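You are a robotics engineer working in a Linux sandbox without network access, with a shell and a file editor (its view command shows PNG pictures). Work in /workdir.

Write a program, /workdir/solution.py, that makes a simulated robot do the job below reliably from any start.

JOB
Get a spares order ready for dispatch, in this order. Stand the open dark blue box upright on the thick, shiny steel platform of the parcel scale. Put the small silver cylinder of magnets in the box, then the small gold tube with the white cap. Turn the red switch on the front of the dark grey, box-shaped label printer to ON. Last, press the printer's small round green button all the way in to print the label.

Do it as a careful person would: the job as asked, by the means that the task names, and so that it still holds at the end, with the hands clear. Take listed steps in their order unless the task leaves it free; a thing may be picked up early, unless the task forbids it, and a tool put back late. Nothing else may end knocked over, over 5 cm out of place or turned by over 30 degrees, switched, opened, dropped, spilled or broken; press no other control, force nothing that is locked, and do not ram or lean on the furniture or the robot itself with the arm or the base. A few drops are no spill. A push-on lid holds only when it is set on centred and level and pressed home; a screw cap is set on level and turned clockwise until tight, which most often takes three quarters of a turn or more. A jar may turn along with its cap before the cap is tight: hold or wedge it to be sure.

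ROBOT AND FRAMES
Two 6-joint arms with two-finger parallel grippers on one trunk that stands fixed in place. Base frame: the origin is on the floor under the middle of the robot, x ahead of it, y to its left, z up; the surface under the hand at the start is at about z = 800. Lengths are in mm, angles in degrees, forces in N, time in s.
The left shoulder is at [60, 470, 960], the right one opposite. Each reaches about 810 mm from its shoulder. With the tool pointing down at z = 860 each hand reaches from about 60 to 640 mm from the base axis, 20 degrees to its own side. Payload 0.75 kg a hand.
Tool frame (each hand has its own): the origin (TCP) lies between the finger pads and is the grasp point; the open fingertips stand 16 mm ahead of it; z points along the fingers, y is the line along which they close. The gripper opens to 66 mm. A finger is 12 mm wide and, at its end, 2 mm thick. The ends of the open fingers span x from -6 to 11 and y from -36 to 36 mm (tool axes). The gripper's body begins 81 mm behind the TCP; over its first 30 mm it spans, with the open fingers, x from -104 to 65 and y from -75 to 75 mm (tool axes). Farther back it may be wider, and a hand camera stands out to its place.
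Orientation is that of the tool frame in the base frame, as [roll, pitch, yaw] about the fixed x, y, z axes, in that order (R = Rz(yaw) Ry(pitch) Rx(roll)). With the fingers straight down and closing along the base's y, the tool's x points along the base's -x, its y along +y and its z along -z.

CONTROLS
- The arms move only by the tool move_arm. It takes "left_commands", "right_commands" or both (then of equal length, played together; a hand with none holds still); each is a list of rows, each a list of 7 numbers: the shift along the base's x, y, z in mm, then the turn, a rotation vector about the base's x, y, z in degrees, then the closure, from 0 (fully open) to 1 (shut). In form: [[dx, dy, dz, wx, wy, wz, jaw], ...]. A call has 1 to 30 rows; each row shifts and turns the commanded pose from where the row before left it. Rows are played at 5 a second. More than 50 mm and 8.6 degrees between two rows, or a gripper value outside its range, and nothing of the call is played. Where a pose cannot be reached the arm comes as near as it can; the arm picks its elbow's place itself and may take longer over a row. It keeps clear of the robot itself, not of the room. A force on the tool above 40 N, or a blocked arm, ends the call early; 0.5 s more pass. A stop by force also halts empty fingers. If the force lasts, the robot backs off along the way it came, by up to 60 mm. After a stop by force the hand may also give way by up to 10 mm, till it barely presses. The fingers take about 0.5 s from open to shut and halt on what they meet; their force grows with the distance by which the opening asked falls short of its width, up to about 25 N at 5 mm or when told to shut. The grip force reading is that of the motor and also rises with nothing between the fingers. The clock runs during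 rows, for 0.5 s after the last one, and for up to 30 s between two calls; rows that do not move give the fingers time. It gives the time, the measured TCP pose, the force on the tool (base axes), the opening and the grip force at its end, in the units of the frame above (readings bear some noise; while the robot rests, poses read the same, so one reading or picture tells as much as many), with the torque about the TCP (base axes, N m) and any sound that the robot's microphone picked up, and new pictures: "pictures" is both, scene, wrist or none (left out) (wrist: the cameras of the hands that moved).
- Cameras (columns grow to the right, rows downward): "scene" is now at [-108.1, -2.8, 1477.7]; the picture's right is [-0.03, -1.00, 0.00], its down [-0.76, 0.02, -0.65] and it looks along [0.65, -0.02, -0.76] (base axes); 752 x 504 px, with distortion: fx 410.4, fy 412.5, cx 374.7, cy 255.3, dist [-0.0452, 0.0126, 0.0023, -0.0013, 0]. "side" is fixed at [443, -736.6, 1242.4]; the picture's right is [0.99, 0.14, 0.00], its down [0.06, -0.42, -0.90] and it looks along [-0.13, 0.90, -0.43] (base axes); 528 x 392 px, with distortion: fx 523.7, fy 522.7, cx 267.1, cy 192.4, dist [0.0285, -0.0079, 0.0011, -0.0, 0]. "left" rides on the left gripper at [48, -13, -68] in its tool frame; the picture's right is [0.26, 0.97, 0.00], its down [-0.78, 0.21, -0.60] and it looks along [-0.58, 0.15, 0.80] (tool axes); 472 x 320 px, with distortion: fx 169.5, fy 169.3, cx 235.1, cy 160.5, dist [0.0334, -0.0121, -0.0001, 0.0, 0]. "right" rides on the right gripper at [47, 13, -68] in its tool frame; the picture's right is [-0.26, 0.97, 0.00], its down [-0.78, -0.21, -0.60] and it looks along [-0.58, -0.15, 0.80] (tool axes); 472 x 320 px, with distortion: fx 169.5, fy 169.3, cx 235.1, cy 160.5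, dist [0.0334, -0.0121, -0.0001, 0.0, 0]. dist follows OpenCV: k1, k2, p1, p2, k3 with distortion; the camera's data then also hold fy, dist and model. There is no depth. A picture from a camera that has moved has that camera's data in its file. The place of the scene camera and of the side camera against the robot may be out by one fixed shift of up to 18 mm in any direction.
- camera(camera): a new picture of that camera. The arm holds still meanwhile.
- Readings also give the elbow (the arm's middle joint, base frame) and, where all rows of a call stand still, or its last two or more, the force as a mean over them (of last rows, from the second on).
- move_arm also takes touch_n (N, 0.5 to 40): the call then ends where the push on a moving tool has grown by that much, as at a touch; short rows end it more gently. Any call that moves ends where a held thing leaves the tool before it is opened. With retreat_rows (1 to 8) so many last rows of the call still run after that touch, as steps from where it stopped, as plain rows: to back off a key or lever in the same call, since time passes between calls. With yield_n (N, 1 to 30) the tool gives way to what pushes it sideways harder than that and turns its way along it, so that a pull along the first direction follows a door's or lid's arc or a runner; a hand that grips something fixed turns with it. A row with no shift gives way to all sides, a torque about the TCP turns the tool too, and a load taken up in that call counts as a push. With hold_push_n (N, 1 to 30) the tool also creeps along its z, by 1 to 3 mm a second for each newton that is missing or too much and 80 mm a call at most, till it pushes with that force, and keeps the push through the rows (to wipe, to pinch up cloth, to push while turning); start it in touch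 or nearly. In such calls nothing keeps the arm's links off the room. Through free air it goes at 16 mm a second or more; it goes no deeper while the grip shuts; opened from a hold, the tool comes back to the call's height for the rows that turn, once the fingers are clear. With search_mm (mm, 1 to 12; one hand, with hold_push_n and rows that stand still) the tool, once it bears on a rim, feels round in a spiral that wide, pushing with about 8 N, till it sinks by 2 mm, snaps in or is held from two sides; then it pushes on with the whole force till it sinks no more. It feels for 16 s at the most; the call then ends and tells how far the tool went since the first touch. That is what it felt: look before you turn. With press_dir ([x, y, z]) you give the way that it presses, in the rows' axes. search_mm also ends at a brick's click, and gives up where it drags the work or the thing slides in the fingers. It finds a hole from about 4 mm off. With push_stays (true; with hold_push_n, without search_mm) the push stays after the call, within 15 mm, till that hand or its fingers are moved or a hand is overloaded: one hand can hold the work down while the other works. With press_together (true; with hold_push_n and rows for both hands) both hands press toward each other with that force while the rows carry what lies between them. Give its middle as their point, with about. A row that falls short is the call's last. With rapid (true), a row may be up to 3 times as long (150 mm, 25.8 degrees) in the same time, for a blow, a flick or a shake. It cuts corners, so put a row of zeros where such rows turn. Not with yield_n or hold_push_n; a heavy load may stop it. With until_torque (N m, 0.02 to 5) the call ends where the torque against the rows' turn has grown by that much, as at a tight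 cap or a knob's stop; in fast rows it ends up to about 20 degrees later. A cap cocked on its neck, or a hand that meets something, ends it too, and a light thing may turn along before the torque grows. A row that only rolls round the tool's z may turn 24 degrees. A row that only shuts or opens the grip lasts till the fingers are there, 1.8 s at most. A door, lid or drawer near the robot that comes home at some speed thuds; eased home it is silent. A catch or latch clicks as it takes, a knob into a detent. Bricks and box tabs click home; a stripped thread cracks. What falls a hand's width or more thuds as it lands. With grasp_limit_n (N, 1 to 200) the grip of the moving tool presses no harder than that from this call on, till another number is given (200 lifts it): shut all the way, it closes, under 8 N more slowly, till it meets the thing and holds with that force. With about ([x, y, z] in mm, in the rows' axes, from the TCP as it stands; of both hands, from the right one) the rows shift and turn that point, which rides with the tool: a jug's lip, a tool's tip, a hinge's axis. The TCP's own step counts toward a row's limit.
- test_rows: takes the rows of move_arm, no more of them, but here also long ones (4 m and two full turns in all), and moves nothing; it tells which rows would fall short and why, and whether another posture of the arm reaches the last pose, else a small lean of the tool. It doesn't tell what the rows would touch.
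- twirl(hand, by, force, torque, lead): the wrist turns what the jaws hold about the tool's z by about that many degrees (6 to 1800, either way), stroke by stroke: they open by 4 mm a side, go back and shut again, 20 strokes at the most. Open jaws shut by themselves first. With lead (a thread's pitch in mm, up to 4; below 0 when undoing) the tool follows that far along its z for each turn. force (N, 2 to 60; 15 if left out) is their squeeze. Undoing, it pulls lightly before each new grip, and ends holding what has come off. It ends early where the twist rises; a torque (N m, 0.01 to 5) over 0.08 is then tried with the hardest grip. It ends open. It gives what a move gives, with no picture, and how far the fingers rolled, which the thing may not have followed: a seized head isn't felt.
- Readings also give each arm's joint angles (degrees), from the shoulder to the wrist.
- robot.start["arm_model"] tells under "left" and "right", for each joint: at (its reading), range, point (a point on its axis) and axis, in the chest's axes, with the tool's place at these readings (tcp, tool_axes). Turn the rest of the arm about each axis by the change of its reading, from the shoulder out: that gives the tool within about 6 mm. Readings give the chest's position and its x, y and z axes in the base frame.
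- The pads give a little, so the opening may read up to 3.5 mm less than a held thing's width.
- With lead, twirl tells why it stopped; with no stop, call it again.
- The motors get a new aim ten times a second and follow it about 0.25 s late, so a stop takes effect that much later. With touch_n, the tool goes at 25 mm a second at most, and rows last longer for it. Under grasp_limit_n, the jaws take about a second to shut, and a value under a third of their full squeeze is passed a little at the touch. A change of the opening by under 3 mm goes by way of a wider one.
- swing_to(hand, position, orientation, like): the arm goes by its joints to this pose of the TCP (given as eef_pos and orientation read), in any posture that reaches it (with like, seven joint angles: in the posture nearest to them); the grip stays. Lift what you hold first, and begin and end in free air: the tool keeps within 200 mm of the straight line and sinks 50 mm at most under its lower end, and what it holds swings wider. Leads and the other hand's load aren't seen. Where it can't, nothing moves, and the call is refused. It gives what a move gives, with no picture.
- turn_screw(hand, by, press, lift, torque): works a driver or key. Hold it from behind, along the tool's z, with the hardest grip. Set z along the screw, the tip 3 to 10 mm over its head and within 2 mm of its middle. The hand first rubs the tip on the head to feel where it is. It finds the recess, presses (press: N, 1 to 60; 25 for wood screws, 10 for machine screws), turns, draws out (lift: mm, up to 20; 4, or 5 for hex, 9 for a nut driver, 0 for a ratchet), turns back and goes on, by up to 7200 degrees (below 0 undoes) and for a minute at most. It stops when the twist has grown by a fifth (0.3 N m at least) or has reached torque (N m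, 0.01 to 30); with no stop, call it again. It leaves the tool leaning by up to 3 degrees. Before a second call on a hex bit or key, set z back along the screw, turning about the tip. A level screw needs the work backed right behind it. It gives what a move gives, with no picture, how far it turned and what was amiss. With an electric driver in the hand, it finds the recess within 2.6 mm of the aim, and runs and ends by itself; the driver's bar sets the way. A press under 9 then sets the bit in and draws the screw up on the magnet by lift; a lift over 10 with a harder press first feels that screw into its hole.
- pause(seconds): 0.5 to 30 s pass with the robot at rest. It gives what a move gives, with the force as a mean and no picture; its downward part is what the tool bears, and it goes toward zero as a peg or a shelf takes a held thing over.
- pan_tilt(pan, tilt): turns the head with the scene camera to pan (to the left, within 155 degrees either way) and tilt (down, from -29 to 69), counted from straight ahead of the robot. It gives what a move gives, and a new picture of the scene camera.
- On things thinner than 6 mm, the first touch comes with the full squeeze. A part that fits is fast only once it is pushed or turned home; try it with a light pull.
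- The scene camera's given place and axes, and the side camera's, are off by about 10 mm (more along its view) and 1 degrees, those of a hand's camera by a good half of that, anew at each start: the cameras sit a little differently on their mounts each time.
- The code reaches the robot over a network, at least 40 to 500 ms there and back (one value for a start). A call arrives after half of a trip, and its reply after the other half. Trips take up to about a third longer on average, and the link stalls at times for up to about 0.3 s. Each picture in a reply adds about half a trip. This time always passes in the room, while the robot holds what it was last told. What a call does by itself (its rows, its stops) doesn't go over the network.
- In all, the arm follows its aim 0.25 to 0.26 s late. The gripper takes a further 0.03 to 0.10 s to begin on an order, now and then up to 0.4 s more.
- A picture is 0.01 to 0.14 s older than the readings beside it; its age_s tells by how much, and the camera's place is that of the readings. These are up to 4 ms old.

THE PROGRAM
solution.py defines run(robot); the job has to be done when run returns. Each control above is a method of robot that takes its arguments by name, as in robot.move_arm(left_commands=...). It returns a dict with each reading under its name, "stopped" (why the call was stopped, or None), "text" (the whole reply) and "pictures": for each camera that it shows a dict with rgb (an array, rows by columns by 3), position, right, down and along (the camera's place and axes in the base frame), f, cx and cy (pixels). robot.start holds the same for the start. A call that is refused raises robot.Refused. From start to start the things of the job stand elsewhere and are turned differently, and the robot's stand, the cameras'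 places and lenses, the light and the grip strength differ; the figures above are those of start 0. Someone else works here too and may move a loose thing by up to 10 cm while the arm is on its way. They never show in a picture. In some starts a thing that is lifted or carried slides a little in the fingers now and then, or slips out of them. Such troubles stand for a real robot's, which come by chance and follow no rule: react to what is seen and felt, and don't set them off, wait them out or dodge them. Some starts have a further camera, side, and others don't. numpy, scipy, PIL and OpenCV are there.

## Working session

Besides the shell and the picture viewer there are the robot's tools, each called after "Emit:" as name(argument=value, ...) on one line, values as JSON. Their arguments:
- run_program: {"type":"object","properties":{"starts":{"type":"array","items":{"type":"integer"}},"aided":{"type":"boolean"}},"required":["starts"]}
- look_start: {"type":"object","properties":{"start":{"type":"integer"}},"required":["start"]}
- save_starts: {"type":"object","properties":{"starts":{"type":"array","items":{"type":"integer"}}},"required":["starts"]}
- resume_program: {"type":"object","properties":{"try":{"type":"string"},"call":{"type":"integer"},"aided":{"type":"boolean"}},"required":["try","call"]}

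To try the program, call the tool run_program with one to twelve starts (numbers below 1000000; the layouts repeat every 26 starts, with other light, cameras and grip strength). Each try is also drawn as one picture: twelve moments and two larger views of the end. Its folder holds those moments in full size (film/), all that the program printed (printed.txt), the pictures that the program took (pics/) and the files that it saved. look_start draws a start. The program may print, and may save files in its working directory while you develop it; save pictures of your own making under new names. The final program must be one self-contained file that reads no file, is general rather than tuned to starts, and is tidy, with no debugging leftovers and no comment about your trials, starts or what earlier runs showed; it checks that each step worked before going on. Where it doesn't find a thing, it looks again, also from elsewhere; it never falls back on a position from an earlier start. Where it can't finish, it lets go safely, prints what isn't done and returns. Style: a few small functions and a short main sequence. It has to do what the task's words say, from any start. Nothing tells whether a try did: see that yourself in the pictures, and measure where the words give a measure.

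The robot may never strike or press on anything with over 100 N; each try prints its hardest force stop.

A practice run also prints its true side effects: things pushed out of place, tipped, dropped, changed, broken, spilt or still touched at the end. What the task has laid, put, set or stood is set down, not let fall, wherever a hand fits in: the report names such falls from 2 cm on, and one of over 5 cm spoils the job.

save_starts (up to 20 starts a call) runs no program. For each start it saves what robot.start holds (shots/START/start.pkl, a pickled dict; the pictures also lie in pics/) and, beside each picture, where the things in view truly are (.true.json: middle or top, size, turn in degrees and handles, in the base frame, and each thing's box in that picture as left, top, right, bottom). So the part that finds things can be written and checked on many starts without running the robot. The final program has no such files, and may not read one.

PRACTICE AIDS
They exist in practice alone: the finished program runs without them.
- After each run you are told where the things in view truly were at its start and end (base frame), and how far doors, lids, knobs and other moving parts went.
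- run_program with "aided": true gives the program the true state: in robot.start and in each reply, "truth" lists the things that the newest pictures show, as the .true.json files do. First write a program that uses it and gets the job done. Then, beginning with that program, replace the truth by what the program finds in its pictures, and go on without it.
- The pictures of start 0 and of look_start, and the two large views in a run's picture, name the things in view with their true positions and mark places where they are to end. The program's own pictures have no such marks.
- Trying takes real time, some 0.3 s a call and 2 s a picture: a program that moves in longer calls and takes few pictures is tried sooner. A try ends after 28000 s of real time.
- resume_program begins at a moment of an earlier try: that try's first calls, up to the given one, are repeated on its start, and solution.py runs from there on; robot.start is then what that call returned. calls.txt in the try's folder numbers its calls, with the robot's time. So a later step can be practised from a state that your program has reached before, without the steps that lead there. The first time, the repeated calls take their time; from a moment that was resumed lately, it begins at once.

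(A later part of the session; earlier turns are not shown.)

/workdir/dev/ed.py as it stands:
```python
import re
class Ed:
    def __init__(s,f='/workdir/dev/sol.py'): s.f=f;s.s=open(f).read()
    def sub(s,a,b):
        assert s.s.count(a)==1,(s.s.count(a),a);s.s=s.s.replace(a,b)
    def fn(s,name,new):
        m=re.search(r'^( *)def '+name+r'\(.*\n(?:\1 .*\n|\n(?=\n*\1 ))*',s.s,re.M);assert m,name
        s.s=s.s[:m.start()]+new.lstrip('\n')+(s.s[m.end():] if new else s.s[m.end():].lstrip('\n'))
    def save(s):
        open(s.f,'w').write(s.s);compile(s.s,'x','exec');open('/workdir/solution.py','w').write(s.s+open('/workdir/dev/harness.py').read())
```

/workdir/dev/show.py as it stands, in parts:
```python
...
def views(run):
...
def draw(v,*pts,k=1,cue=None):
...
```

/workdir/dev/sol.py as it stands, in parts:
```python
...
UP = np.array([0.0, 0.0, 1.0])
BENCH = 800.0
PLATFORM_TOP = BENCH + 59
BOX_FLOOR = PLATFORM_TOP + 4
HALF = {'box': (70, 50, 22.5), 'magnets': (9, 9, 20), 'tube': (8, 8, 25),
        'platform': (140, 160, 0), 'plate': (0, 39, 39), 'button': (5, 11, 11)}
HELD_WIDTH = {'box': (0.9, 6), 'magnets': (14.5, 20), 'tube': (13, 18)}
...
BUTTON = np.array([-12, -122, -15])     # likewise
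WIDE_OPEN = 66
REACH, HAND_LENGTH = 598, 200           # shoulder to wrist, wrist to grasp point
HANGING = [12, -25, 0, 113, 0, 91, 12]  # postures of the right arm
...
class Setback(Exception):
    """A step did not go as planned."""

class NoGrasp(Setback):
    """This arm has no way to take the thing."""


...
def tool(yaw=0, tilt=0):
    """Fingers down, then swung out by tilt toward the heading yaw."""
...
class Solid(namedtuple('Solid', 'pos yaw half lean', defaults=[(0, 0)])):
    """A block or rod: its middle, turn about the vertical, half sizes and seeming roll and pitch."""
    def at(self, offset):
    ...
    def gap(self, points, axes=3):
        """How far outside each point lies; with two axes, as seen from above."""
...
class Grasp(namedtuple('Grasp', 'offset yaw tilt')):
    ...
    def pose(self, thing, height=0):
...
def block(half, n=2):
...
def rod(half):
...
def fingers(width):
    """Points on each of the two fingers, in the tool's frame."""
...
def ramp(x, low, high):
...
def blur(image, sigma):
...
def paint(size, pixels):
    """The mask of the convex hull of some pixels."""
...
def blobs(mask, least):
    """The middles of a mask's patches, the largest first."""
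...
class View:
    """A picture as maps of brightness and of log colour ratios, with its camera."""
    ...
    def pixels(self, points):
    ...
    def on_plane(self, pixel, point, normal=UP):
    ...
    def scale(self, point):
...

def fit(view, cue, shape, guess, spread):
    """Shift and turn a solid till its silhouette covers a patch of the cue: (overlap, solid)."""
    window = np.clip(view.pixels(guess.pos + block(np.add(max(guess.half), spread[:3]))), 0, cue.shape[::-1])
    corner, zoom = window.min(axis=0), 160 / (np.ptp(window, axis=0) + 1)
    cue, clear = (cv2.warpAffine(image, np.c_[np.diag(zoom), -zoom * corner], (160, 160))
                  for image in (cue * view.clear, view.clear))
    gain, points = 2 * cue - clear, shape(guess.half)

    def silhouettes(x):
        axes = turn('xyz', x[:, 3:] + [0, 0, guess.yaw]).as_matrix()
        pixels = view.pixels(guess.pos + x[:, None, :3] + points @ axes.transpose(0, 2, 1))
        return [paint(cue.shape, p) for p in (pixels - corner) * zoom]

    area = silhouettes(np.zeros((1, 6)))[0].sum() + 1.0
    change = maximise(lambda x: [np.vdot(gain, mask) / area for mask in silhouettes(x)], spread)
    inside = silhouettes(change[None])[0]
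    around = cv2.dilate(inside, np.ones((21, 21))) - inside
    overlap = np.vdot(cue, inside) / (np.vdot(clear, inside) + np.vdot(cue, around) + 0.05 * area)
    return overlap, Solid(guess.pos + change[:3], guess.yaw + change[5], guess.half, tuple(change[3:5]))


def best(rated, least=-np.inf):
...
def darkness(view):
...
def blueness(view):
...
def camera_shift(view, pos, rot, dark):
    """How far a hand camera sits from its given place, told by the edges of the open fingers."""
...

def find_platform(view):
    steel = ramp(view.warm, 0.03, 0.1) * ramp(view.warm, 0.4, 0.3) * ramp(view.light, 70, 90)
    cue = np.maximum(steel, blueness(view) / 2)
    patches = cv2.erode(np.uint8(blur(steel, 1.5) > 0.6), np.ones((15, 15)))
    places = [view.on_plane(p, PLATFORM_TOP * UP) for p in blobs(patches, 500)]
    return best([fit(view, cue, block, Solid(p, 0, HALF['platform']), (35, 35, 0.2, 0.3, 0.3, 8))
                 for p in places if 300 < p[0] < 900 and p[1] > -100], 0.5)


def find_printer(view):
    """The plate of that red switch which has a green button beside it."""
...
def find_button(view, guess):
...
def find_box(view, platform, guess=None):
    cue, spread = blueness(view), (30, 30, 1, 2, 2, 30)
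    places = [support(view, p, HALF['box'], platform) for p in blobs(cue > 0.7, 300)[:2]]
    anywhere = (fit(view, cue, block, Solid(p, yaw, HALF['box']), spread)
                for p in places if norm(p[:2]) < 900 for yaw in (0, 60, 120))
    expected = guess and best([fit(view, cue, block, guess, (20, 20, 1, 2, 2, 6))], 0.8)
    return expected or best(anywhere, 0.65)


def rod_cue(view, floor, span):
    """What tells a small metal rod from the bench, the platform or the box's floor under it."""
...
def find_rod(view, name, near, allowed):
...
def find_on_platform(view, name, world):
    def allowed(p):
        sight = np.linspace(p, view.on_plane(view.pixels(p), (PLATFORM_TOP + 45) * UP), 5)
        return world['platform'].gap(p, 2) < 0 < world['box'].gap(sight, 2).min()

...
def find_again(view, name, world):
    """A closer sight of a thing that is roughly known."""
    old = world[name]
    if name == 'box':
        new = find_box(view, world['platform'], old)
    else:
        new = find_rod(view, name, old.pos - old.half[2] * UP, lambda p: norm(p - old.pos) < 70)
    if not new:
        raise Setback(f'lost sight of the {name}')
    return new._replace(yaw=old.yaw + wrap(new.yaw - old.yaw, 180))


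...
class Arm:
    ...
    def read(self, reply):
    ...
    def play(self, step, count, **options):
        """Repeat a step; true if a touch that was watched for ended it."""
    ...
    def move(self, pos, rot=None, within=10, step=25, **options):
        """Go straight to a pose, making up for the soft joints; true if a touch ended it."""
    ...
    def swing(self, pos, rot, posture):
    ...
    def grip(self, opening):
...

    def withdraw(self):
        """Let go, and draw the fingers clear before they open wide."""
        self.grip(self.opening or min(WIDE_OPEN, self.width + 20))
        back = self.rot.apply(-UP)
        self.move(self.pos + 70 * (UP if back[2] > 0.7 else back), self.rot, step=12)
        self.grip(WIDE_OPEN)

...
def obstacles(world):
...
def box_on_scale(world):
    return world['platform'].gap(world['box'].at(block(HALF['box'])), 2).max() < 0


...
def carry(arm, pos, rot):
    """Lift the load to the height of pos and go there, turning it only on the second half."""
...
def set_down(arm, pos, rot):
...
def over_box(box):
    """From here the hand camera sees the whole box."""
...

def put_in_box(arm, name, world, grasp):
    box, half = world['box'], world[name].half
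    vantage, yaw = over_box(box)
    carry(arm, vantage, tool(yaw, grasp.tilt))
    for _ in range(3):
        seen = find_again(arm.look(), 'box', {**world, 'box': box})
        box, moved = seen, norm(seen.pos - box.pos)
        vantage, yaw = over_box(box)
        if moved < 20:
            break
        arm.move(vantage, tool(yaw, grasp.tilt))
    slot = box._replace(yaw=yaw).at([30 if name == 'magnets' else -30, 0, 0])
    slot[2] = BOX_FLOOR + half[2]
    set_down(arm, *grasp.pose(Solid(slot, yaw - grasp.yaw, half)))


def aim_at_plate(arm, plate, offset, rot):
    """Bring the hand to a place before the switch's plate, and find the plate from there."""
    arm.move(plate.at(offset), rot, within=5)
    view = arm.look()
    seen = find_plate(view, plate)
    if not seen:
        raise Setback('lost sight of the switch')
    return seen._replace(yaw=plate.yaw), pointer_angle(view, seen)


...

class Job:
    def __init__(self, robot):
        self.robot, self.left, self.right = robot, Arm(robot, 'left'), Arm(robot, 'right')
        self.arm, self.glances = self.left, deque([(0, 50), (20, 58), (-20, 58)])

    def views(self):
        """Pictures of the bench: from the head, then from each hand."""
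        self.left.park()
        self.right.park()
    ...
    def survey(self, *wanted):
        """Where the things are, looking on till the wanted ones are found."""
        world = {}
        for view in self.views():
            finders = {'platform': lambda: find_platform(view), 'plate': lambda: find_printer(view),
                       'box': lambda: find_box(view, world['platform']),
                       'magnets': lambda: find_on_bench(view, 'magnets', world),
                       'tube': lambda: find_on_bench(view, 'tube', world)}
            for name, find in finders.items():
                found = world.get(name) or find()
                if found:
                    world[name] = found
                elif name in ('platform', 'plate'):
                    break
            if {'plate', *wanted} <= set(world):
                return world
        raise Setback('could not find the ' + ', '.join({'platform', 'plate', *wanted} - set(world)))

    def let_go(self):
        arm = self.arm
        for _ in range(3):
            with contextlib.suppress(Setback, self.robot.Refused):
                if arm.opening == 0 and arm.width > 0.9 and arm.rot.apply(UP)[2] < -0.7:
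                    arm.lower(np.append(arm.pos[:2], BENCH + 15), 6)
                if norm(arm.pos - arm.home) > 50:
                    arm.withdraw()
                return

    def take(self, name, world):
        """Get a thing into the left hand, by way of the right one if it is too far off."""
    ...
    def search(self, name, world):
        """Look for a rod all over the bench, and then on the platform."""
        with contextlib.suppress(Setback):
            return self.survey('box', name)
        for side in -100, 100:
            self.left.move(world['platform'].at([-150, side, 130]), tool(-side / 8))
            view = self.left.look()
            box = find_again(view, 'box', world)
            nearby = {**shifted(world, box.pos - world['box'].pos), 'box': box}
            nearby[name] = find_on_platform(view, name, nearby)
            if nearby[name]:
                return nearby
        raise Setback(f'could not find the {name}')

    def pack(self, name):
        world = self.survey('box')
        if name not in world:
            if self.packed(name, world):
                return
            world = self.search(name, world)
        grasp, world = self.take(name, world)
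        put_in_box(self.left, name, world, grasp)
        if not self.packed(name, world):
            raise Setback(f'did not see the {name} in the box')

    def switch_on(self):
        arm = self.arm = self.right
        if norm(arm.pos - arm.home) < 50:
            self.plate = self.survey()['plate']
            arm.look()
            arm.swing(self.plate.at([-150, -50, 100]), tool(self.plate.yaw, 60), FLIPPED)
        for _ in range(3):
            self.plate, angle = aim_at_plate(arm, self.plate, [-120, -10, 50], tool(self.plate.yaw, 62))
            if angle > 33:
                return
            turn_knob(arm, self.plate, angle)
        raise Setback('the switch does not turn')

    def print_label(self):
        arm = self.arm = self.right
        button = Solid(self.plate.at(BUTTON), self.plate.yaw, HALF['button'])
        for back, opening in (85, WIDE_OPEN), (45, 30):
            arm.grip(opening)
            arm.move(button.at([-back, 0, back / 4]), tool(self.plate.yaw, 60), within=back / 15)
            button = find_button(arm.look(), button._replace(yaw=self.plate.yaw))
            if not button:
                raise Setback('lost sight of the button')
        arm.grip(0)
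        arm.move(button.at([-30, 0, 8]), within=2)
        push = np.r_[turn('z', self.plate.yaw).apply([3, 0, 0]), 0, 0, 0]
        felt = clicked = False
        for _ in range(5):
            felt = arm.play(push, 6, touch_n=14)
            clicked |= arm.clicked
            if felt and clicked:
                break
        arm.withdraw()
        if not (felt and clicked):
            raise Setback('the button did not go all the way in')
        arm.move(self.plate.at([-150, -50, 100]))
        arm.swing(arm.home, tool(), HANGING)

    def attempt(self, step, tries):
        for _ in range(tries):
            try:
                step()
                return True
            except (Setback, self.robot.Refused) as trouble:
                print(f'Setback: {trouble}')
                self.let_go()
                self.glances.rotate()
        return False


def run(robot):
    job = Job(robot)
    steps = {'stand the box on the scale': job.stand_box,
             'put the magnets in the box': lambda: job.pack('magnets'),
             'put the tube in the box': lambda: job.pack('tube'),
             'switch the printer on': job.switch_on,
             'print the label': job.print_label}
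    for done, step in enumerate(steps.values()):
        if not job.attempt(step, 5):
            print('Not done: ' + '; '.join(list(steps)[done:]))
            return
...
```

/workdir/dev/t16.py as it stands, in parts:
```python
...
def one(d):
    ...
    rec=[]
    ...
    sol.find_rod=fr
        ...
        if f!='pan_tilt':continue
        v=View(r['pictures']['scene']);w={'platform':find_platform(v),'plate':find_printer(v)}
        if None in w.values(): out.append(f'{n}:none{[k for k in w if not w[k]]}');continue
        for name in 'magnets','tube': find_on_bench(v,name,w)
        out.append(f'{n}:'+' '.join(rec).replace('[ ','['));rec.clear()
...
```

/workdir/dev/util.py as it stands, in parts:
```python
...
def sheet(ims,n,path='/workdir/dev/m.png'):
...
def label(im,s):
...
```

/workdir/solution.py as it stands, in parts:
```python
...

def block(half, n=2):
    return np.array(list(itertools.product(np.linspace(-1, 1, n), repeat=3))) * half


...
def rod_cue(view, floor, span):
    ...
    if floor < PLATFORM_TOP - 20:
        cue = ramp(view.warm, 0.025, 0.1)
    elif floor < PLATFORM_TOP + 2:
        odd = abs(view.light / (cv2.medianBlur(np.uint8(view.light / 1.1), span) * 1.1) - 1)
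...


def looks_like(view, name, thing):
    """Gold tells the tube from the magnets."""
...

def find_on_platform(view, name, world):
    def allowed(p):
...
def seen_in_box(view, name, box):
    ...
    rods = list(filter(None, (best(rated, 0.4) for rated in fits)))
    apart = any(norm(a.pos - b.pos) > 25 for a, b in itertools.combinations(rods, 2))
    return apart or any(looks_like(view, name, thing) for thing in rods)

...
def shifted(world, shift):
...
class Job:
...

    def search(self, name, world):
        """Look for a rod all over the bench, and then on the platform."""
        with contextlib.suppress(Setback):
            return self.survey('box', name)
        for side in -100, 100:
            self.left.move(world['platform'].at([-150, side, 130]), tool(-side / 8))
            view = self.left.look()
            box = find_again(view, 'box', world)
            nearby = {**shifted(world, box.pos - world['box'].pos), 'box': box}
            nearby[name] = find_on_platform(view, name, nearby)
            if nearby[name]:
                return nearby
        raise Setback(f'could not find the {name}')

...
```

View /workdir/dev/m.png

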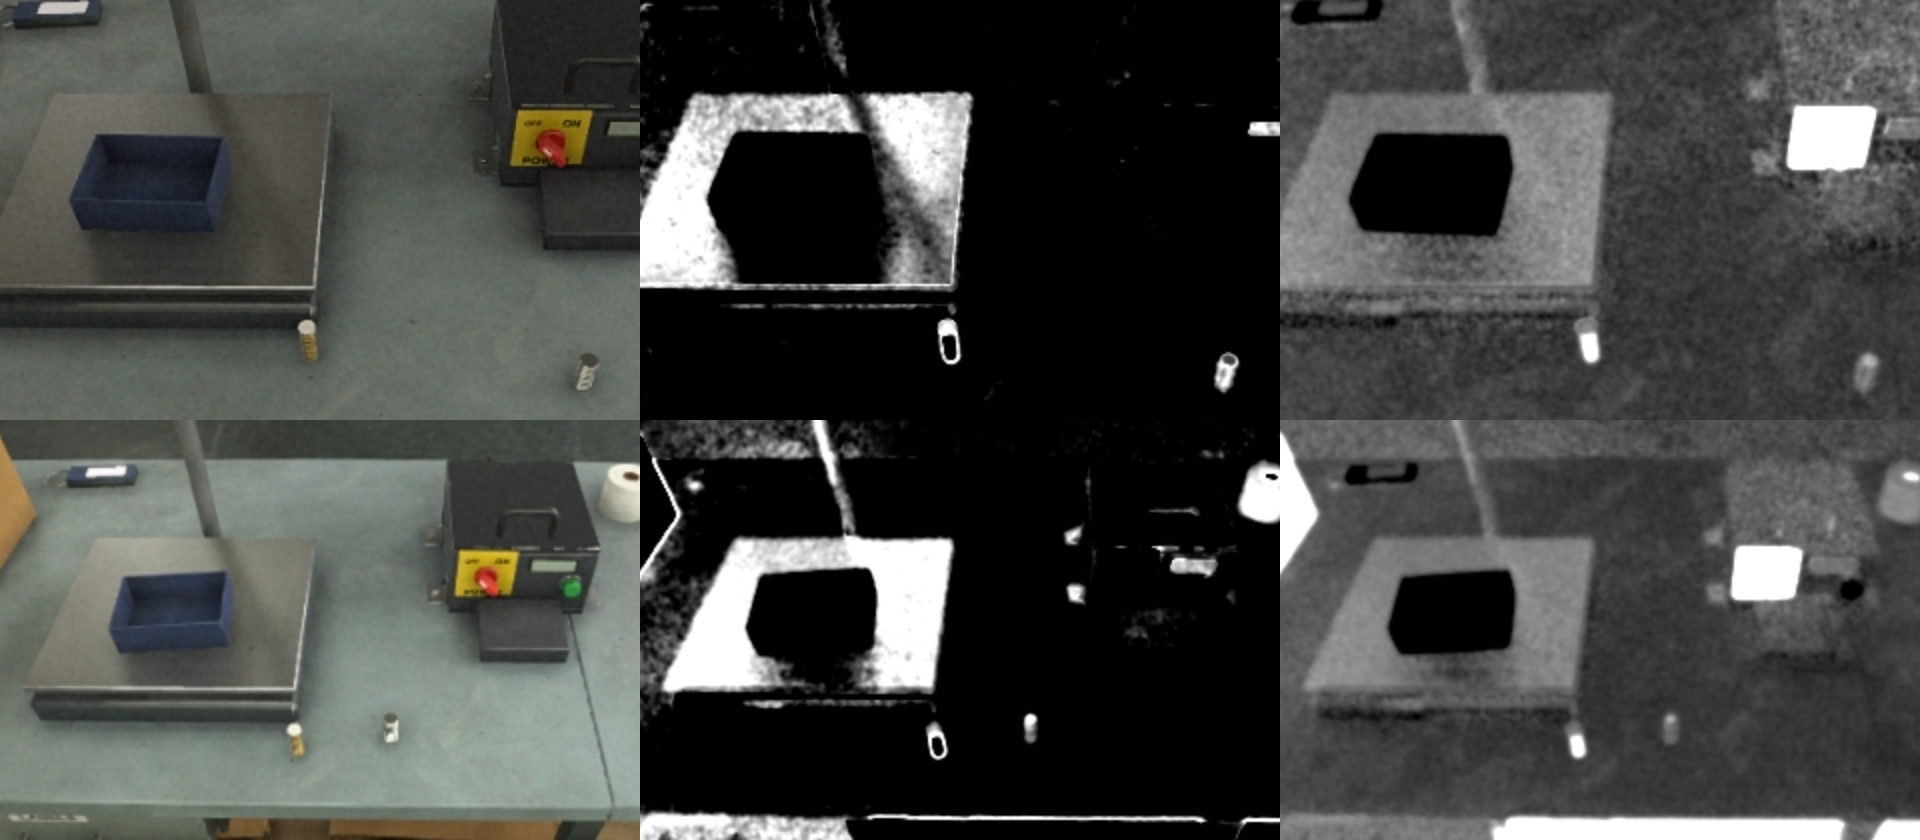

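```bash
cd /workdir/dev; cat > e2.py <<'E'
from ed import *
e=Ed()
e.sub("'platform': (140, 160, 0)","'platform': (148, 168, 0)")
e.fn('find_platform','''
def find_platform(view):
    bright = ramp(view.light / np.percentile(view.light, 75), 0.35, 0.5)
    steel = ramp(view.warm, 0.02, 0.09) * ramp(view.warm, 0.4, 0.3) * bright
    cue = np.maximum(steel, blueness(view) / 2)
    patches = cv2.erode(np.uint8(blur(steel, 1.5) > 0.6), np.ones((15, 15)))
    places = [view.on_plane(p, PLATFORM_TOP * UP) for p in blobs(patches, 500)]
    return best([fit(view, cue, block, Solid(p, 0, HALF['platform']), (35, 35, 0.2, 0.3, 0.3, 8))
                 for p in places if 300 < p[0] < 900 and p[1] > -50], 0.5)
''')
e.sub("def fit(view, cue, shape, guess, spread):","def fit(view, cue, shape, guess, spread, recentre=True):")
e.sub("""    inside = silhouettes(change[None])[0]
""","""    found = Solid(guess.pos + change[:3], guess.yaw + change[5], guess.half, tuple(change[3:5]))
    if recentre and norm(change[:3]) > max(spread[:3]):
        return fit(view, raw, shape, found, spread, recentre=False)
    inside = silhouettes(change[None])[0]
""")
e.sub("    return overlap, Solid(guess.pos + change[:3], guess.yaw + change[5], guess.half, tuple(change[3:5]))","    return overlap, found")
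e.sub("""    cue, clear = (cv2.warpAffine(image, np.c_[np.diag(zoom), -zoom * corner], (160, 160))
                  for image in (cue * view.clear, view.clear))
    gain, points = 2 * cue - clear""","""    patch, clear = (cv2.warpAffine(image, np.c_[np.diag(zoom), -zoom * corner], (160, 160))
                    for image in (cue * view.clear, view.clear))
    gain, points = 2 * patch - clear""")
e.sub("paint(cue.shape, p) for p","paint(patch.shape, p) for p")
e.sub("fit(view, raw,","fit(view, cue,")
e.sub("np.vdot(cue, inside) / (np.vdot(clear, inside) + np.vdot(cue, around)","np.vdot(patch, inside) / (np.vdot(clear, inside) + np.vdot(patch, around)")
e.sub("(20, 20, 1, 2, 2, 6))], 0.8)","(20, 20, 1, 2, 2, 6))], 0.72)")
e.fn('find_on_bench','''
def find_on_bench(view, name, world, dismissed):
    platform, solids = world['platform'], obstacles(world)

    def allowed(p):
        seen_high = view.on_plane(view.pixels(p), (PLATFORM_TOP - 15) * UP)
        return (-300 < p[0] - platform.pos[0] < 150 and abs(p[1]) < 480
                and solids['printer'].gap(p, 2) > 30 and min(platform.gap([p, seen_high], 2)) > 2
                and all(norm(p - place) > 30 for place in dismissed))

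    return find_rod(view, name, np.array([350, 0, BENCH]), allowed)
''')
e.sub("return world['platform'].gap(p, 2) < 0 <","return world['platform'].gap(p, 2) + 8 < 0 <")
e.sub("(block(HALF['box'])), 2).max() < 0","(block(HALF['box'])), 2).max() < -8")
e.sub("find_on_bench(view, 'magnets', world)","find_on_bench(view, 'magnets', world, self.dismissed)")
e.sub("find_on_bench(view, 'tube', world)","find_on_bench(view, 'tube', world, self.dismissed)")
e.fn('look','''
    def look(self, *load):
        """The hand camera's view, without the fingers and the load (points in the tool's frame)."""
        self.play(np.zeros(6), 1, pictures='wrist')
        picture = self.reply['pictures'][self.side]
        if self.opening == WIDE_OPEN:
            view = View(picture)
            self.dark = np.minimum(self.dark, darkness(view))
            self.shift = camera_shift(view, self.pos, self.rot, self.dark)
        return View(picture, self.shift, [self.pos + self.rot.apply(p) for p in (*fingers(self.width), *load)])
''')
e.fn('put_in_box','''
def put_in_box(arm, name, world, grasp):
    box, half = world['box'], world[name].half
    pos, rot = grasp.pose(Solid(np.zeros(3), 0, half))
    load = rot.inv().apply(rod(np.add(half, 2)) - pos)
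    vantage, yaw = over_box(box)
    carry(arm, vantage, tool(yaw, grasp.tilt))
    for _ in range(3):
        seen = find_again(arm.look(load), 'box', {**world, 'box': box})
        box, moved = seen, norm(seen.pos - box.pos)
        vantage, yaw = over_box(box)
        if moved < 20:
            break
        arm.move(vantage, tool(yaw, grasp.tilt))
    slot = box._replace(yaw=yaw).at([30 if name == 'magnets' else -30, 0, 0])
    slot[2] = BOX_FLOOR + half[2]
    set_down(arm, *grasp.pose(Solid(slot, yaw - grasp.yaw, half)))
''')
e.fn('withdraw','''
    def holds(self):
        return self.opening == 0 and self.width > 0.9

    def withdraw(self):
        """Let go, and draw the fingers clear before they open wide."""
        if self.holds():
            self.grip(min(WIDE_OPEN, self.width + 20))
        back = self.rot.apply(-UP)
        self.move(self.pos + 70 * (UP if back[2] > 0.7 else back), self.rot, step=12)
        self.grip(WIDE_OPEN)
''')
e.sub("if arm.opening == 0 and arm.width > 0.9 and arm.rot","if arm.holds() and arm.rot")
e.sub("deque([(0, 50), (20, 58), (-20, 58)])\n","deque([(0, 50), (15, 56), (-15, 56)])\n        self.dismissed = []  # seeming rods that a hand did not find\n")
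e.sub("""            return self.survey('box', name)
        for side""","""            return self.survey('box', name)
        self.dismissed.clear()
        for side""")
e.sub("""        grasp, world = self.take(name, world)
        put_in_box""","""        self.dismissed.append(world[name].pos)
        grasp, world = self.take(name, world)
        put_in_box""")
e.save()
E
python e2.py; sed -i 's/find_on_bench(v,name,w)/find_on_bench(v,name,w,[])/; s/out.append(f.{n}:.+/out.append(f"{n}:P{np.int32(w['"'"'platform'"'"'].pos[:2])}"+/' t16.py; sed -i 's/out\[:9\]/[o for i,o in enumerate(out) if i in (0,2,4,6,9,10)]/' t16.py;  OMP_NUM_THREADS=1 python t16.py
```

```text
012_start19 7:P[518 307]m|0.54[466 -82] t|0.76[305 157] 49:P[518 307]m|0.62[461 -81] t|0.76[305 157] 106:P[518 307]m|0.59[330  19] t|0.76[305 157] 202:P[518 307]
012_start22 7:P[517 210]m|0.64[464 -150] t|0.77[299  58] 17:P[517 208]m|0.64[463 -150] t|0.77[299  59] 27:P[517 208]m|0.64[464 -150] t|0.77[299  58] 37:P[516 209]m|0.63[464 -150] t|0.78[299  58] 48:P[517 209]m|0.67[463 -150] t|0.77[299  59]
012_start4 7:P[467 209]m|0.57[350 -161] t|0.69[211 138] 57:P[467 208]m|0.58[349 -161] t|0.72[211 138] 96:P[467 209]m|0.70[242 -30] t|0.71[211 138] 185:P[467 209]
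012_start5 7:P[537 186]m|0.59[294 -354] t|0.77[336  10] 52:P[536 187]m|0.58[294 -354] t|0.76[337  10] 98:P[539 187]m|0.56[294 -354] t|0.75[336  10] 193:P[536 187]t|0.76[336   9] 249:P[542 186] 250:P[536 187]
013_start0 7:P[537 243]m|0.66[320 -185] t|0.69[351  78] 57:P[ 637 1371]m-0.43[447 292] m|0.46[644 373] m|0.36[746 -370] t|0.72[357  76] 59:P[536 243]m|0.69[319 -185] t|0.70[352  79] 61:P[535 247]m|0.70[321 -182] t|0.73[351  82] 102:P[536 246]m|0.71[314   7] t|0.73[352  82] t|0.69[311   7] 132:P[535 247]m|0.68[336   6] t|0.74[352  82]
013_start1 7:P[562 289]m|0.52[384   0] t|0.70[358 114] 53:P[566 289]m|0.49[384   0] t|0.70[358 113] 149:P[566 289]
013_start22 7:P[517 208]m|0.57[464 -150] t|0.77[300  58] 64:P[518 207]m|0.55[461 -153] t|0.78[299  57] 115:P[518 208]m|0.56[461 -152] t|0.78[299  57] 209:P[518 208]t|0.78[299  57] t-0.33[232 -240]
013_start3 7:P[526 260]m|0.57[325 -167] t|0.71[264 133] 57:P[525 260]m|0.59[325 -167] t|0.75[265 134] 148:P[524 260]t|0.75[265 134]
013_start6 7:P[479 262]m|0.70[231 -181] t|0.73[301  52] 56:P[479 261]m|0.69[231 -181] t|0.75[301  52] 145:P[479 262]t|0.74[301  52]
013_start7 7:P[540 208]m|0.64[293 -277] t|0.74[310 220] 94:P[540 207]m|0.65[293 -276] t|0.74[310 220] 134:P[540 207]m|0.50[310   9] t|0.74[310 220] 236:P[540 208]
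```

```bash
cd /workdir/dev; cat > e3.py <<'E'
from ed import *
e=Ed()
e.sub("300 < p[0] < 900 and p[1] > -50]","300 < p[0] < 900 and -50 < p[1] < 600]")
e.sub('''class NoGrasp(Setback):''','''class Unseen(Setback):
    """The thing is not in the pictures."""


class NoGrasp(Setback):''')
e.sub("raise Setback(f'lost sight of the {name}')","raise Unseen(f'lost sight of the {name}')")
e.sub("raise Setback('could not find the '","raise Unseen('could not find the '")
e.sub("raise Setback(f'could not find the {name}')","raise Unseen(f'could not find the {name}')")
e.sub("raise Setback('lost sight of the switch')","raise Unseen('lost sight of the switch')")
e.sub("with contextlib.suppress(Setback):\n            return self.survey","with contextlib.suppress(Unseen):\n            return self.survey")
e.sub("""        self.dismissed.append(world[name].pos)
        grasp, world = self.take(name, world)
""","""        try:
            grasp, world = self.take(name, world)
        except (Unseen, NoGrasp):
            self.dismissed.append(world[name])
            raise
""")
e.sub("all(norm(p - place) > 30 for place in dismissed))","all(norm(p - other.pos) > 30 for other in [*dismissed, *world.values()]))")
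e.fn('print_label','''
    def print_label(self):
        press_button(self.right, aim_at_button(self.right, self.plate))

    def stand_back(self):
        self.right.withdraw()
        self.right.move(self.plate.at(BEFORE_PRINTER))
        self.right.swing(self.right.home, tool(), HANGING)
''')
e.sub("arm.swing(self.plate.at([-150, -50, 100])","arm.swing(self.plate.at(BEFORE_PRINTER)")
e.sub("WIDE_OPEN = 66","BEFORE_PRINTER = (-150, -50, 100)       # likewise\nWIDE_OPEN = 66")
e.sub('''class Job:''','''def aim_at_button(arm, plate):
    button = Solid(plate.at(BUTTON), plate.yaw, HALF['button'])
    for back, opening in (85, WIDE_OPEN), (45, 30):
        arm.grip(opening)
        arm.move(button.at([-back, 0, back / 4]), tool(plate.yaw, 60), within=back / 15)
        button = find_button(arm.look(), button)
        if not button:
            raise Unseen('lost sight of the button')
        button = button._replace(yaw=plate.yaw)
    return button


def press_button(arm, button):
    """Push with the shut fingers till the button has clicked and meets its stop."""
    arm.grip(0)
    arm.move(button.at([-30, 0, 8]), within=2)
    clicked = False
    for _ in range(5):
        felt = arm.play(np.r_[button.at([3, 0, 0]) - button.pos, 0, 0, 0], 6, touch_n=14)
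        clicked |= arm.clicked
        if felt and clicked:
            return
    raise Setback('the button did not go all the way in')


class Job:''')
e.sub("'print the label': job.print_label}","'print the label': job.print_label,\n             'draw the hands clear': job.stand_back}")
e.sub("job.attempt(step, 5)","job.attempt(step)")
e.sub("def attempt(self, step, tries):\n        for _ in range(tries):","def attempt(self, step):\n        for _ in range(7):")
e.save()
E
python e3.py; grep -n "^ *18[0-4]" ../runs/013_start0/calls.txt | cut -c1-150
```

```text
180:180 216.2 s move_arm
181:181 217.0 s move_arm
182:182 220.5 s move_arm
183:183 222.1 s pan_tilt
184:184 223.7 s pan_tilt
```

Emit:
resume_program(try="runs/013_start0", call=183)

```text
start 0: the program ran to its end; ended at 521 s after 154 calls; force stops 0; side effects: none; picture: runs/014_start0/film.png
truly, at the start (base frame, mm): box base middle [410.0, -60.0, 822.0], turned 131.0 degrees; parcel scale platform top [550.0, 250.0, 859.0], turned -90.0 degrees; magnet stack middle [332.0, -179.0, 820.0], turned 172.0 degrees; eyelet refill tube middle [362.0, 86.0, 825.0], turned -142.0 degrees; label printer power switch middle [587.0, -168.0, 875.0], turned to 0.0 degrees (shut 0.0, open 90.0); label printer print button middle [590.0, -290.0, 860.0], slid to -0.0 (shut 0.0, open 5.0); parcel scale pan middle [550.0, 250.0, 854.0], slid to 1.2 (shut -2.0, open 10.0); parcel scale middle [578.0, 250.0, 1000.0], turned -90.0 degrees; parcel scale tare button middle [705.0, 150.0, 1159.0], slid to -0.0 (shut 0.0, open 5.0)
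truly, at the end (base frame, mm): box base middle [521.0, 255.0, 883.0], turned 88.0 degrees; parcel scale platform top [550.0, 250.0, 859.0], turned -90.0 degrees; magnet stack middle [520.0, 362.0, 869.0], turned -178.0 degrees; eyelet refill tube middle [362.0, 86.0, 825.0], turned -142.0 degrees; label printer power switch middle [587.0, -168.0, 875.0], turned to 0.0 degrees (shut 0.0, open 90.0); label printer print button middle [590.0, -290.0, 860.0], slid to -0.0 (shut 0.0, open 5.0); parcel scale pan middle [550.0, 250.0, 854.0], slid to 1.4 (shut -2.0, open 10.0); sample carton middle [430.0, 720.0, 875.0], turned -88.0 degrees; parcel scale middle [577.0, 250.0, 1000.0], turned -90.0 degrees; dispatch bench labels drawer middle [441.0, 400.0, 681.0], slid to 0.0 (shut 0.0, open 328.0); parcel scale power switch middle [701.0, 340.0, 1149.0], turned to -0.0 degrees (shut 0.0, open 90.0)
truly, parts that move: label printer power switch turns from 0 (shut) to 90 (open) degrees: 0 at the start, 0 to 0 on the way, 0 at the end; label printer print button slides from 0 (shut) to 5 (open) mm: -0 at the start, -0 to -0 on the way, -0 at the end; parcel scale pan slides from -2 (shut) to 10 (open) mm: 1.2 at the start, 1.2 to 3.5 on the way, 1.4 at the end; parcel scale tare button slides from 0 (shut) to 5 (open) mm: -0 at the start, -0 to -0 on the way, -0 at the end; dispatch bench labels drawer slides from 0 (shut) to 328 (open) mm: 0 at the start, 0 to 0 on the way, 0 at the end; parcel scale power switch turns from 0 (shut) to 90 (open) degrees: 0 at the start, 0 to 0 on the way, -0 at the end; label printer lid turns from 0 (shut) to 100 (open) degrees: -0 at the start, -0 to -0 on the way, -0 at the end
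Setback: lost sight of the magnets
Setback: no way to grasp the magnets
Setback: lost sight of the magnets
Setback: lost sight of the magnets
Setback: lost sight of the magnets
Setback: no way to grasp the magnets
Setback: lost sight of the magnets
Not done: put the magnets in the box; put the tube in the box; switch the printer on; print the label; draw the hands clear
```

```bash
cd /workdir/dev; cat > brief.sh <<'E'
#!/bin/bash
# brief.sh run [from] [to]
grep -v " fit \|camera_shift\| play .*False\|\] move \|\] grip " /workdir/runs/$1/out.txt | awk -F'[][]' -v a=${2:-0} -v b=${3:-9999} '$2>=a && $2<=b' | sed 's/platform:S([^)]*))//; s/plate:S([^)]*))//; s/ (70, 50, 22.5)//g; s/| \[.*//; s/  */ /g' | cut -c1-200
E
chmod +x brief.sh; ./brief.sh 014_start0 | grep -v "best_grasp\|seen_in\|find_again box\|survey box ->" | sed 's/box:S([^)]*)//; s/tube:S([^)]*))//'; python - <<'E'
from show import *
V=views('014_start0');print([(n,V[n].cam) for n in V if n<60])
ns=[n for n in V if V[n].cam!='scene'][2:10]
sheet([label(draw(V[n]),n) for n in ns],4)
E
```

```text
[15] survey box magnets -> {   magnets:S([504. 447.1 820. ] 0 (9, 9, 20))} 
[17] find_again RAISED lost sight of the magnets
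[38] survey box magnets -> {   magnets:S([654.6 -93.8 809. ] 105 (20, 9, 9))} 
[54] survey box magnets -> {   magnets:S([243.2 277.7 820. ] 0 (9, 9, 20))} 
[56] find_again RAISED lost sight of the magnets
[81] survey box magnets -> {   magnets:S([ 266.8 -284.2 820. ] 0 (9, 9, 20))} 
[83] find_again magnets -> S([ 246.3 -304.2 820. ] 0 (9, 9, 20)) 
[85] find_again RAISED lost sight of the magnets
[101] survey box magnets -> {   magnets:S([247.5 372.1 820. ] 0 (9, 9, 20))} 
[103] find_again RAISED lost sight of the magnets
[127] survey box magnets -> {   magnets:S([398. 118.3 820. ] 0 (9, 9, 20))} 
[147] survey box magnets -> {   magnets:S([ 265.6 -291. 809. ] 93 (20, 9, 9))} 
[149] find_again magnets -> S([ 228.2 -268.7 809. ] 167 (20, 9, 9)) 
[151] find_again RAISED lost sight of the magnets
[(1, 'left'), (2, 'right'), (3, 'scene'), (4, 'scene'), (6, 'left'), (9, 'scene'), (10, 'scene'), (11, 'scene'), (13, 'left'), (17, 'left'), (23, 'scene'), (25, 'left'), (28, 'scene'), (29, 'scene'), (30, 'scene'), (32, 'left'), (36, 'left'), (39, 'scene'), (41, 'left'), (44, 'scene'), (45, 'scene'), (46, 'scene'), (48, 'left'), (52, 'left'), (56, 'left')]
```

View /workdir/dev/m.png

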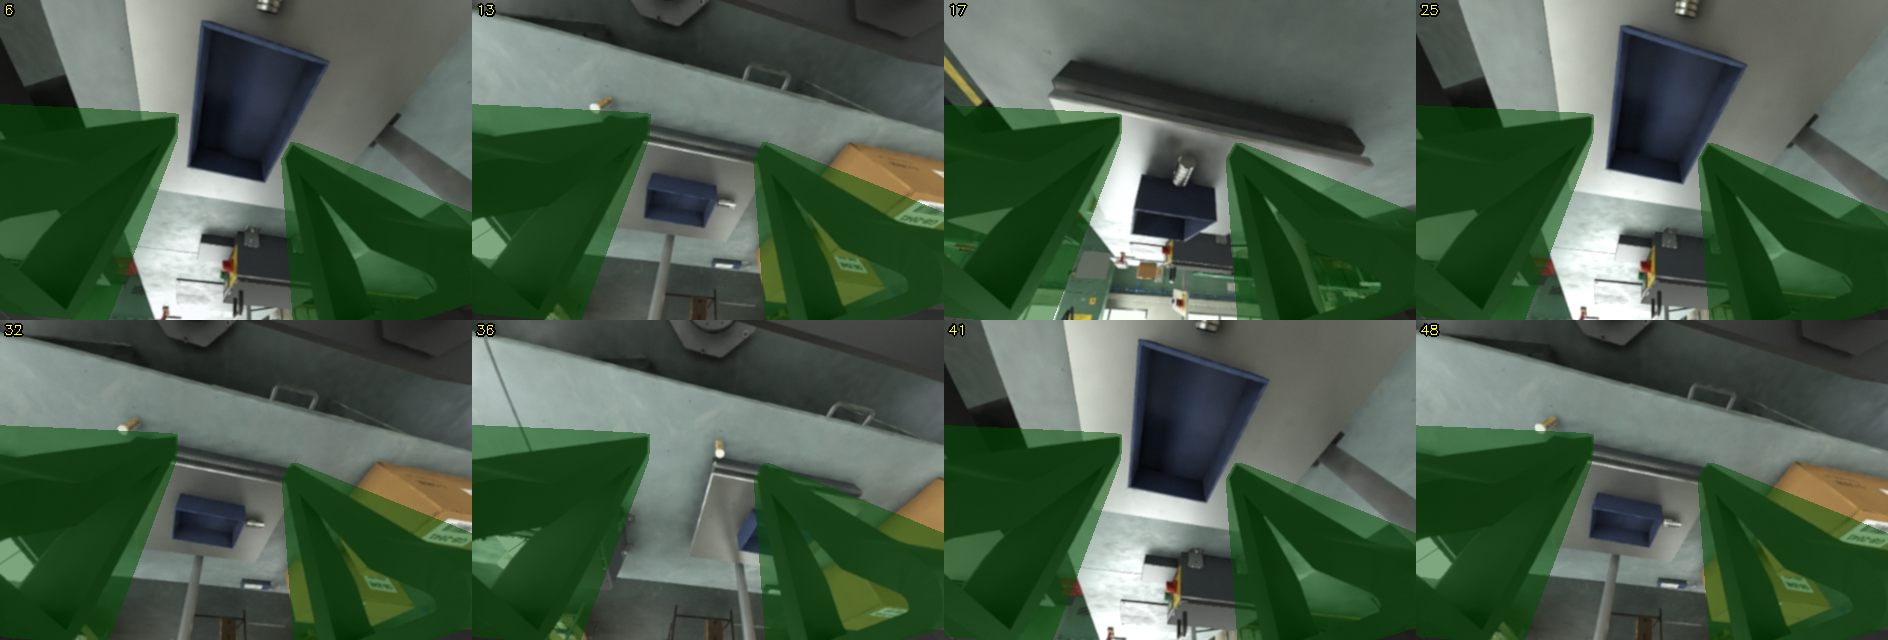

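```bash
cd /workdir/dev; python - <<'E'
import re,glob
for f in ['../runs/014_start0/out.txt']+sorted(glob.glob('../runs/01[23]_*/out.txt')):
    T=open(f).read();o=[]
    for m in re.finditer(r'\[(\d+)\] (?:find_again  (magnets|tube)  -> |survey  box (magnets) .*magnets:)(S\([^)]*\)\))',T):
        s=re.search(r'-> (\d\.\d\d) '+re.escape(m[4]),T);o.append((m[2] or 'S')[0]+s[1][2:])
    print(f[8:20],*o)
E
```

```text
Traceback (most recent call last):
  File "<stdin>", line 5, in <module>
TypeError: 'NoneType' object is not subscriptable
```

```bash
cd /workdir/dev; cat > t17.py <<'E'
import re,glob,sys
for f in sorted(glob.glob(f'../runs/{sys.argv[1]}_*/out.txt')):
    T=open(f).read();o=[]
    for m in re.finditer(r'\[(\d+)\] (?:find_again  (magnets|tube|box)  -> |survey  box (magnets) .*magnets:)(S\([^]]*\])',T):
        s=re.search(r'-> (\d\.\d\d) '+re.escape(m[4]),T);o.append((m[2] or 'S')[0]+s[1][2:])
    print(f[8:20],*o)
E
python t17.py '01[234]'
```

```text
012_start19/ b91 b94 b93 m74 m71 m70 S59 m74 m72 m72 b85 b90 t86 t86 t85 b85 b87 b82
012_start22/ b88 b87 b87 b87 b87
012_start4/o b92 b94 b94 m83 m84 m83 S70 m81 m84 m82 b87 b90 t84 t82 t86 b85 b86
012_start5/o b93 b93 b93 b92 b92 b92 m76 m78 m80 S63 m81 m76 m78 b83 b88 t87 t88 t88 b84 b81 b84 b84 b84 b85
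013_start0/o b94 b94 b94 m78 m78 m77 S71 m73 m69 m70 m73 m70 m70 b78 b90 S48 b90 S54
013_start1/o b94 b93 b92 m75 m74 m73 b84 b86 t53 t41 t64 b85 b81
013_start22/ b88 b90 b85 b92 b94 b93 b93 b91 b92 m80 m76 m75 S61 m76 m76 m77 b86 b82 b91 t86 t86 t87 b85 b87
013_start3/o b88 b90 b91 m76 m78 m77 S66 m76 m79 m79 b84 b89 t83 t85 t86 b85 b84
013_start6/o b87 b88 b88 m76 m77 m77 S60 m72 m72 m72 b89 b88 t84 t84 t85 b89 b83
013_start7/o b89 b90 b92 b92 b92 b92 m77 m76 m79 S50 m72 m75 m75 b86 b87 t82 t83 t85 b84 b82
014_start0/o b92 S49 b91 S57 b91 S41 b90 S48 m45 b90 S41 b91 S71 b91 S52 m39
```

```bash
cd /workdir/dev; ./brief.sh 013_start1 104 115; python - <<'E'
from show import *
from sol import *
V=views('013_start1');ims=[]
for n in [n for n in V if 104<n<116]:
    v=V[n];size=8*v.scale(np.array([360,125,825]));span=2*(2*int(2.2*size)+1)+1
    ims+=[label(draw(v),n),draw(v,cue=rod_cue(v,800,span))]
V=views('014_start0')
ns=[n for n in V if V[n].cam!='scene']
for k in 127,147: n=max(x for x in ns if x<=k);ims.append(label(draw(V[n],np.array([[398,118.3,820],[265.6,-291,809]][k>130])+rod(np.array([9,9,20]))),n))
sheet(ims,4)
E
```

```text
[104] survey box -> { box:S([530.7 285.6 881.1] 96) tube:S([358.3 113.9 825. ] 0 (8, 8, 25))} 
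[104] best_grasp left tube 35 -> G([ 0. 0. 12.] 0 0) 
[104] best_grasp left tube -> G([ 0. 0. 12.] 0 0) 
[106] find_again tube -> S([355.9 124.2 825. ] 0 (8, 8, 25)) 
[106] best_grasp left tube -> G([ 0. 0. 12.] 0 0) 
[108] find_again tube -> S([354.3 124.6 825. ] 0 (8, 8, 25)) 
[108] best_grasp left tube -> G([ 0. 0. 12.] 0 0) 
[110] find_again tube -> S([352.6 124.1 825. ] 0 (8, 8, 25)) 
```

View /workdir/dev/m.png

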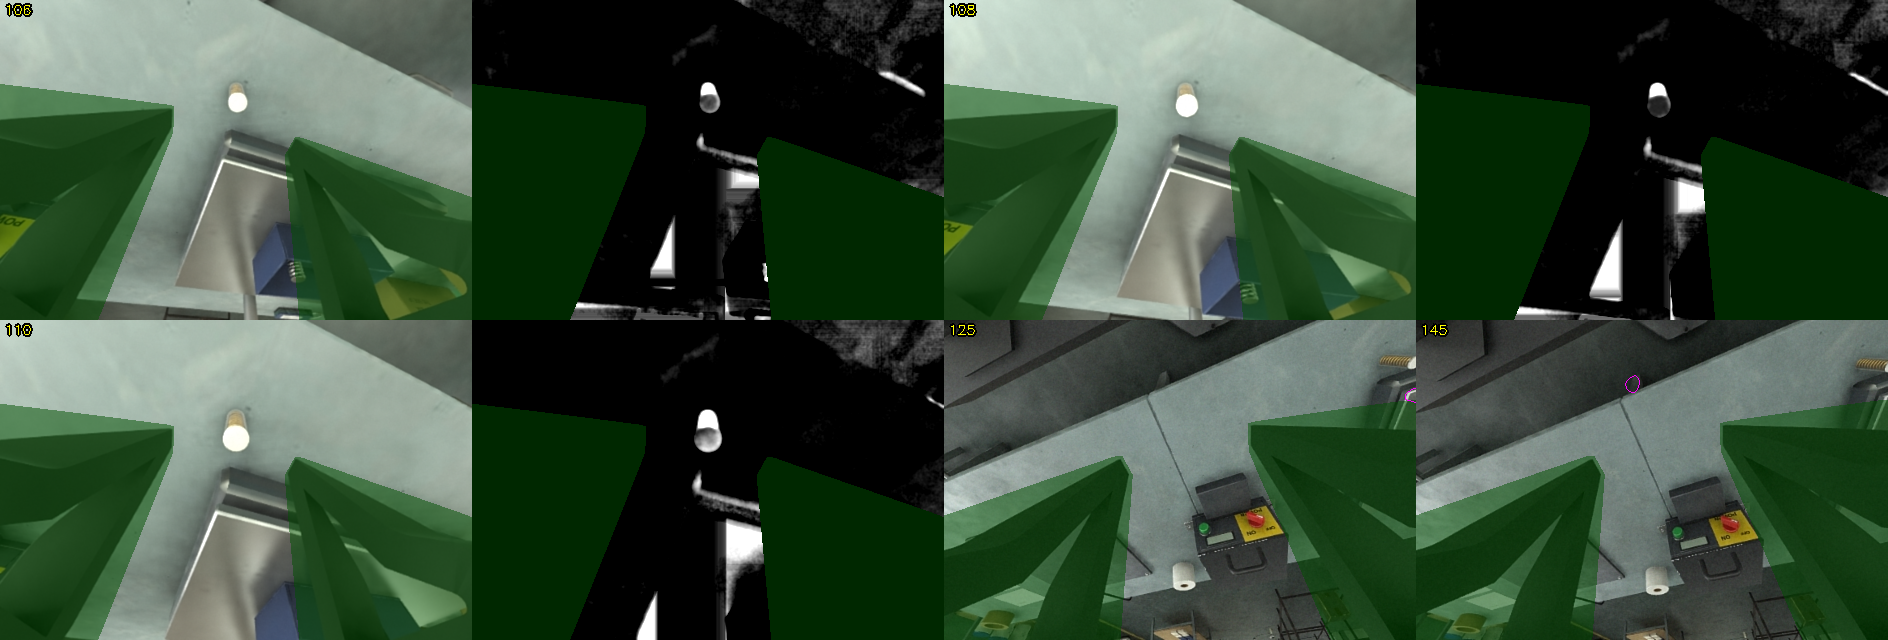

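```bash
cd /workdir/dev; cat > e4.py <<'E'
from ed import *
e=Ed()
e.sub("cue = ramp(view.warm, 0.025, 0.1)\n","cue = np.maximum(ramp(view.warm, 0.025, 0.1), ramp(view.light, 245, 258))\n")
e.fn('search','''
    def search(self, name, world):
        """Look for a rod on the platform, and then all over the bench."""
        for side in -100, 100:
            self.left.move(world['platform'].at([-60, side, 130]), tool(0, 10))
            view = self.left.look()
            box = find_again(view, 'box', world)
            nearby = {**shifted(world, box.pos - world['box'].pos), 'box': box}
            stray = find_on_platform(view, name, nearby, self.dismissed)
            if stray:
                return {**nearby, name: stray}
        return self.survey('box', name)
''')
e.fn('find_on_platform','''
def find_on_platform(view, name, world, dismissed):
    def allowed(p):
        sight = np.linspace(p, view.on_plane(view.pixels(p), (PLATFORM_TOP + 45) * UP), 5)
        return world['platform'].gap(p, 2) + 8 < 0 < world['box'].gap(sight, 2).min() and apart(p, dismissed)

    return find_rod(view, name, np.append(world['box'].pos[:2], PLATFORM_TOP), allowed)
''')
e.sub("all(norm(p - other.pos) > 30 for other in [*dismissed, *world.values()]))","apart(p, [*dismissed, *world.values()]))")
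e.sub('''def block(half''','''def apart(point, solids):
    return all(norm(point - solid.pos) > 25 for solid in solids)


def block(half''')
e.sub("""    apart = any(norm(a.pos - b.pos) > 25 for a, b in itertools.combinations(rods, 2))
    return apart or any(looks_like(view, name, thing) for thing in rods)""","""    return any(looks_like(view, name, thing) or apart(thing.pos, rods[:1]) for thing in rods)""")
e.sub("""        raise Unseen('could not find the ' +""","""        self.dismissed.clear()
        raise Unseen('could not find the ' +""")
e.save()
E
python e4.py; echo "Job.switch_on = Job.print_label = Job.stand_back = lambda s: None" >> ../solution.py
```

```text
(no output)
```

Emit:
resume_program(try="runs/013_start0", call=183)

```text
start 0: the program ran to its end; ended at 417 s after 99 calls; force stops 0; side effects: none; picture: runs/015_start0/film.png
truly, at the start (base frame, mm): box base middle [410.0, -60.0, 822.0], turned 131.0 degrees; parcel scale platform top [550.0, 250.0, 859.0], turned -90.0 degrees; magnet stack middle [332.0, -179.0, 820.0], turned 172.0 degrees; eyelet refill tube middle [362.0, 86.0, 825.0], turned -142.0 degrees; label printer power switch middle [587.0, -168.0, 875.0], turned to 0.0 degrees (shut 0.0, open 90.0); label printer print button middle [590.0, -290.0, 860.0], slid to -0.0 (shut 0.0, open 5.0); parcel scale pan middle [550.0, 250.0, 854.0], slid to 1.2 (shut -2.0, open 10.0); parcel scale middle [578.0, 250.0, 1000.0], turned -90.0 degrees; parcel scale tare button middle [705.0, 150.0, 1159.0], slid to -0.0 (shut 0.0, open 5.0)
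truly, at the end (base frame, mm): box base middle [521.0, 255.0, 883.0], turned 88.0 degrees; parcel scale platform top [550.0, 250.0, 859.0], turned -90.0 degrees; magnet stack middle [462.0, 399.0, 869.0], turned -79.0 degrees; eyelet refill tube middle [362.0, 86.0, 825.0], turned -142.0 degrees; label printer power switch middle [587.0, -168.0, 875.0], turned to 0.0 degrees (shut 0.0, open 90.0); label printer print button middle [590.0, -290.0, 860.0], slid to -0.0 (shut 0.0, open 5.0); parcel scale middle [577.0, 250.0, 1000.0], turned -90.0 degrees; parcel scale pan middle [550.0, 250.0, 854.0], slid to 1.4 (shut -2.0, open 10.0); parcel scale power switch middle [701.0, 340.0, 1149.0], turned to 0.0 degrees (shut 0.0, open 90.0); parcel scale tare button middle [705.0, 150.0, 1159.0], slid to -0.0 (shut 0.0, open 5.0); dispatch bench labels drawer middle [441.0, 400.0, 681.0], slid to 0.0 (shut 0.0, open 328.0); sample carton middle [430.0, 720.0, 875.0], turned -88.0 degrees; sample carton middle [750.0, 720.0, 875.0], turned -92.0 degrees
truly, parts that move: label printer power switch turns from 0 (shut) to 90 (open) degrees: 0 at the start, 0 to 0 on the way, 0 at the end; label printer print button slides from 0 (shut) to 5 (open) mm: -0 at the start, -0 to -0 on the way, -0 at the end; parcel scale pan slides from -2 (shut) to 10 (open) mm: 1.2 at the start, 1.2 to 1.9 on the way, 1.4 at the end; parcel scale tare button slides from 0 (shut) to 5 (open) mm: -0 at the start, -0 to -0 on the way, -0 at the end; dispatch bench labels drawer slides from 0 (shut) to 328 (open) mm: 0 at the start, 0 to 0 on the way, 0 at the end; parcel scale power switch turns from 0 (shut) to 90 (open) degrees: -0 at the start, -0 to -0 on the way, 0 at the end; label printer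 lid turns from 0 (shut) to 100 (open) degrees: -0 at the start, -0 to -0 on the way, -0 at the end
Setback: no way to grasp the magnets
Setback: the magnets moved
Setback: no good hold of the magnets
Setback: the magnets moved
Setback: the magnets moved
Setback: the magnets moved
Setback: the magnets moved
Not done: put the magnets in the box; put the tube in the box; switch the printer on; print the label; draw the hands clear
```

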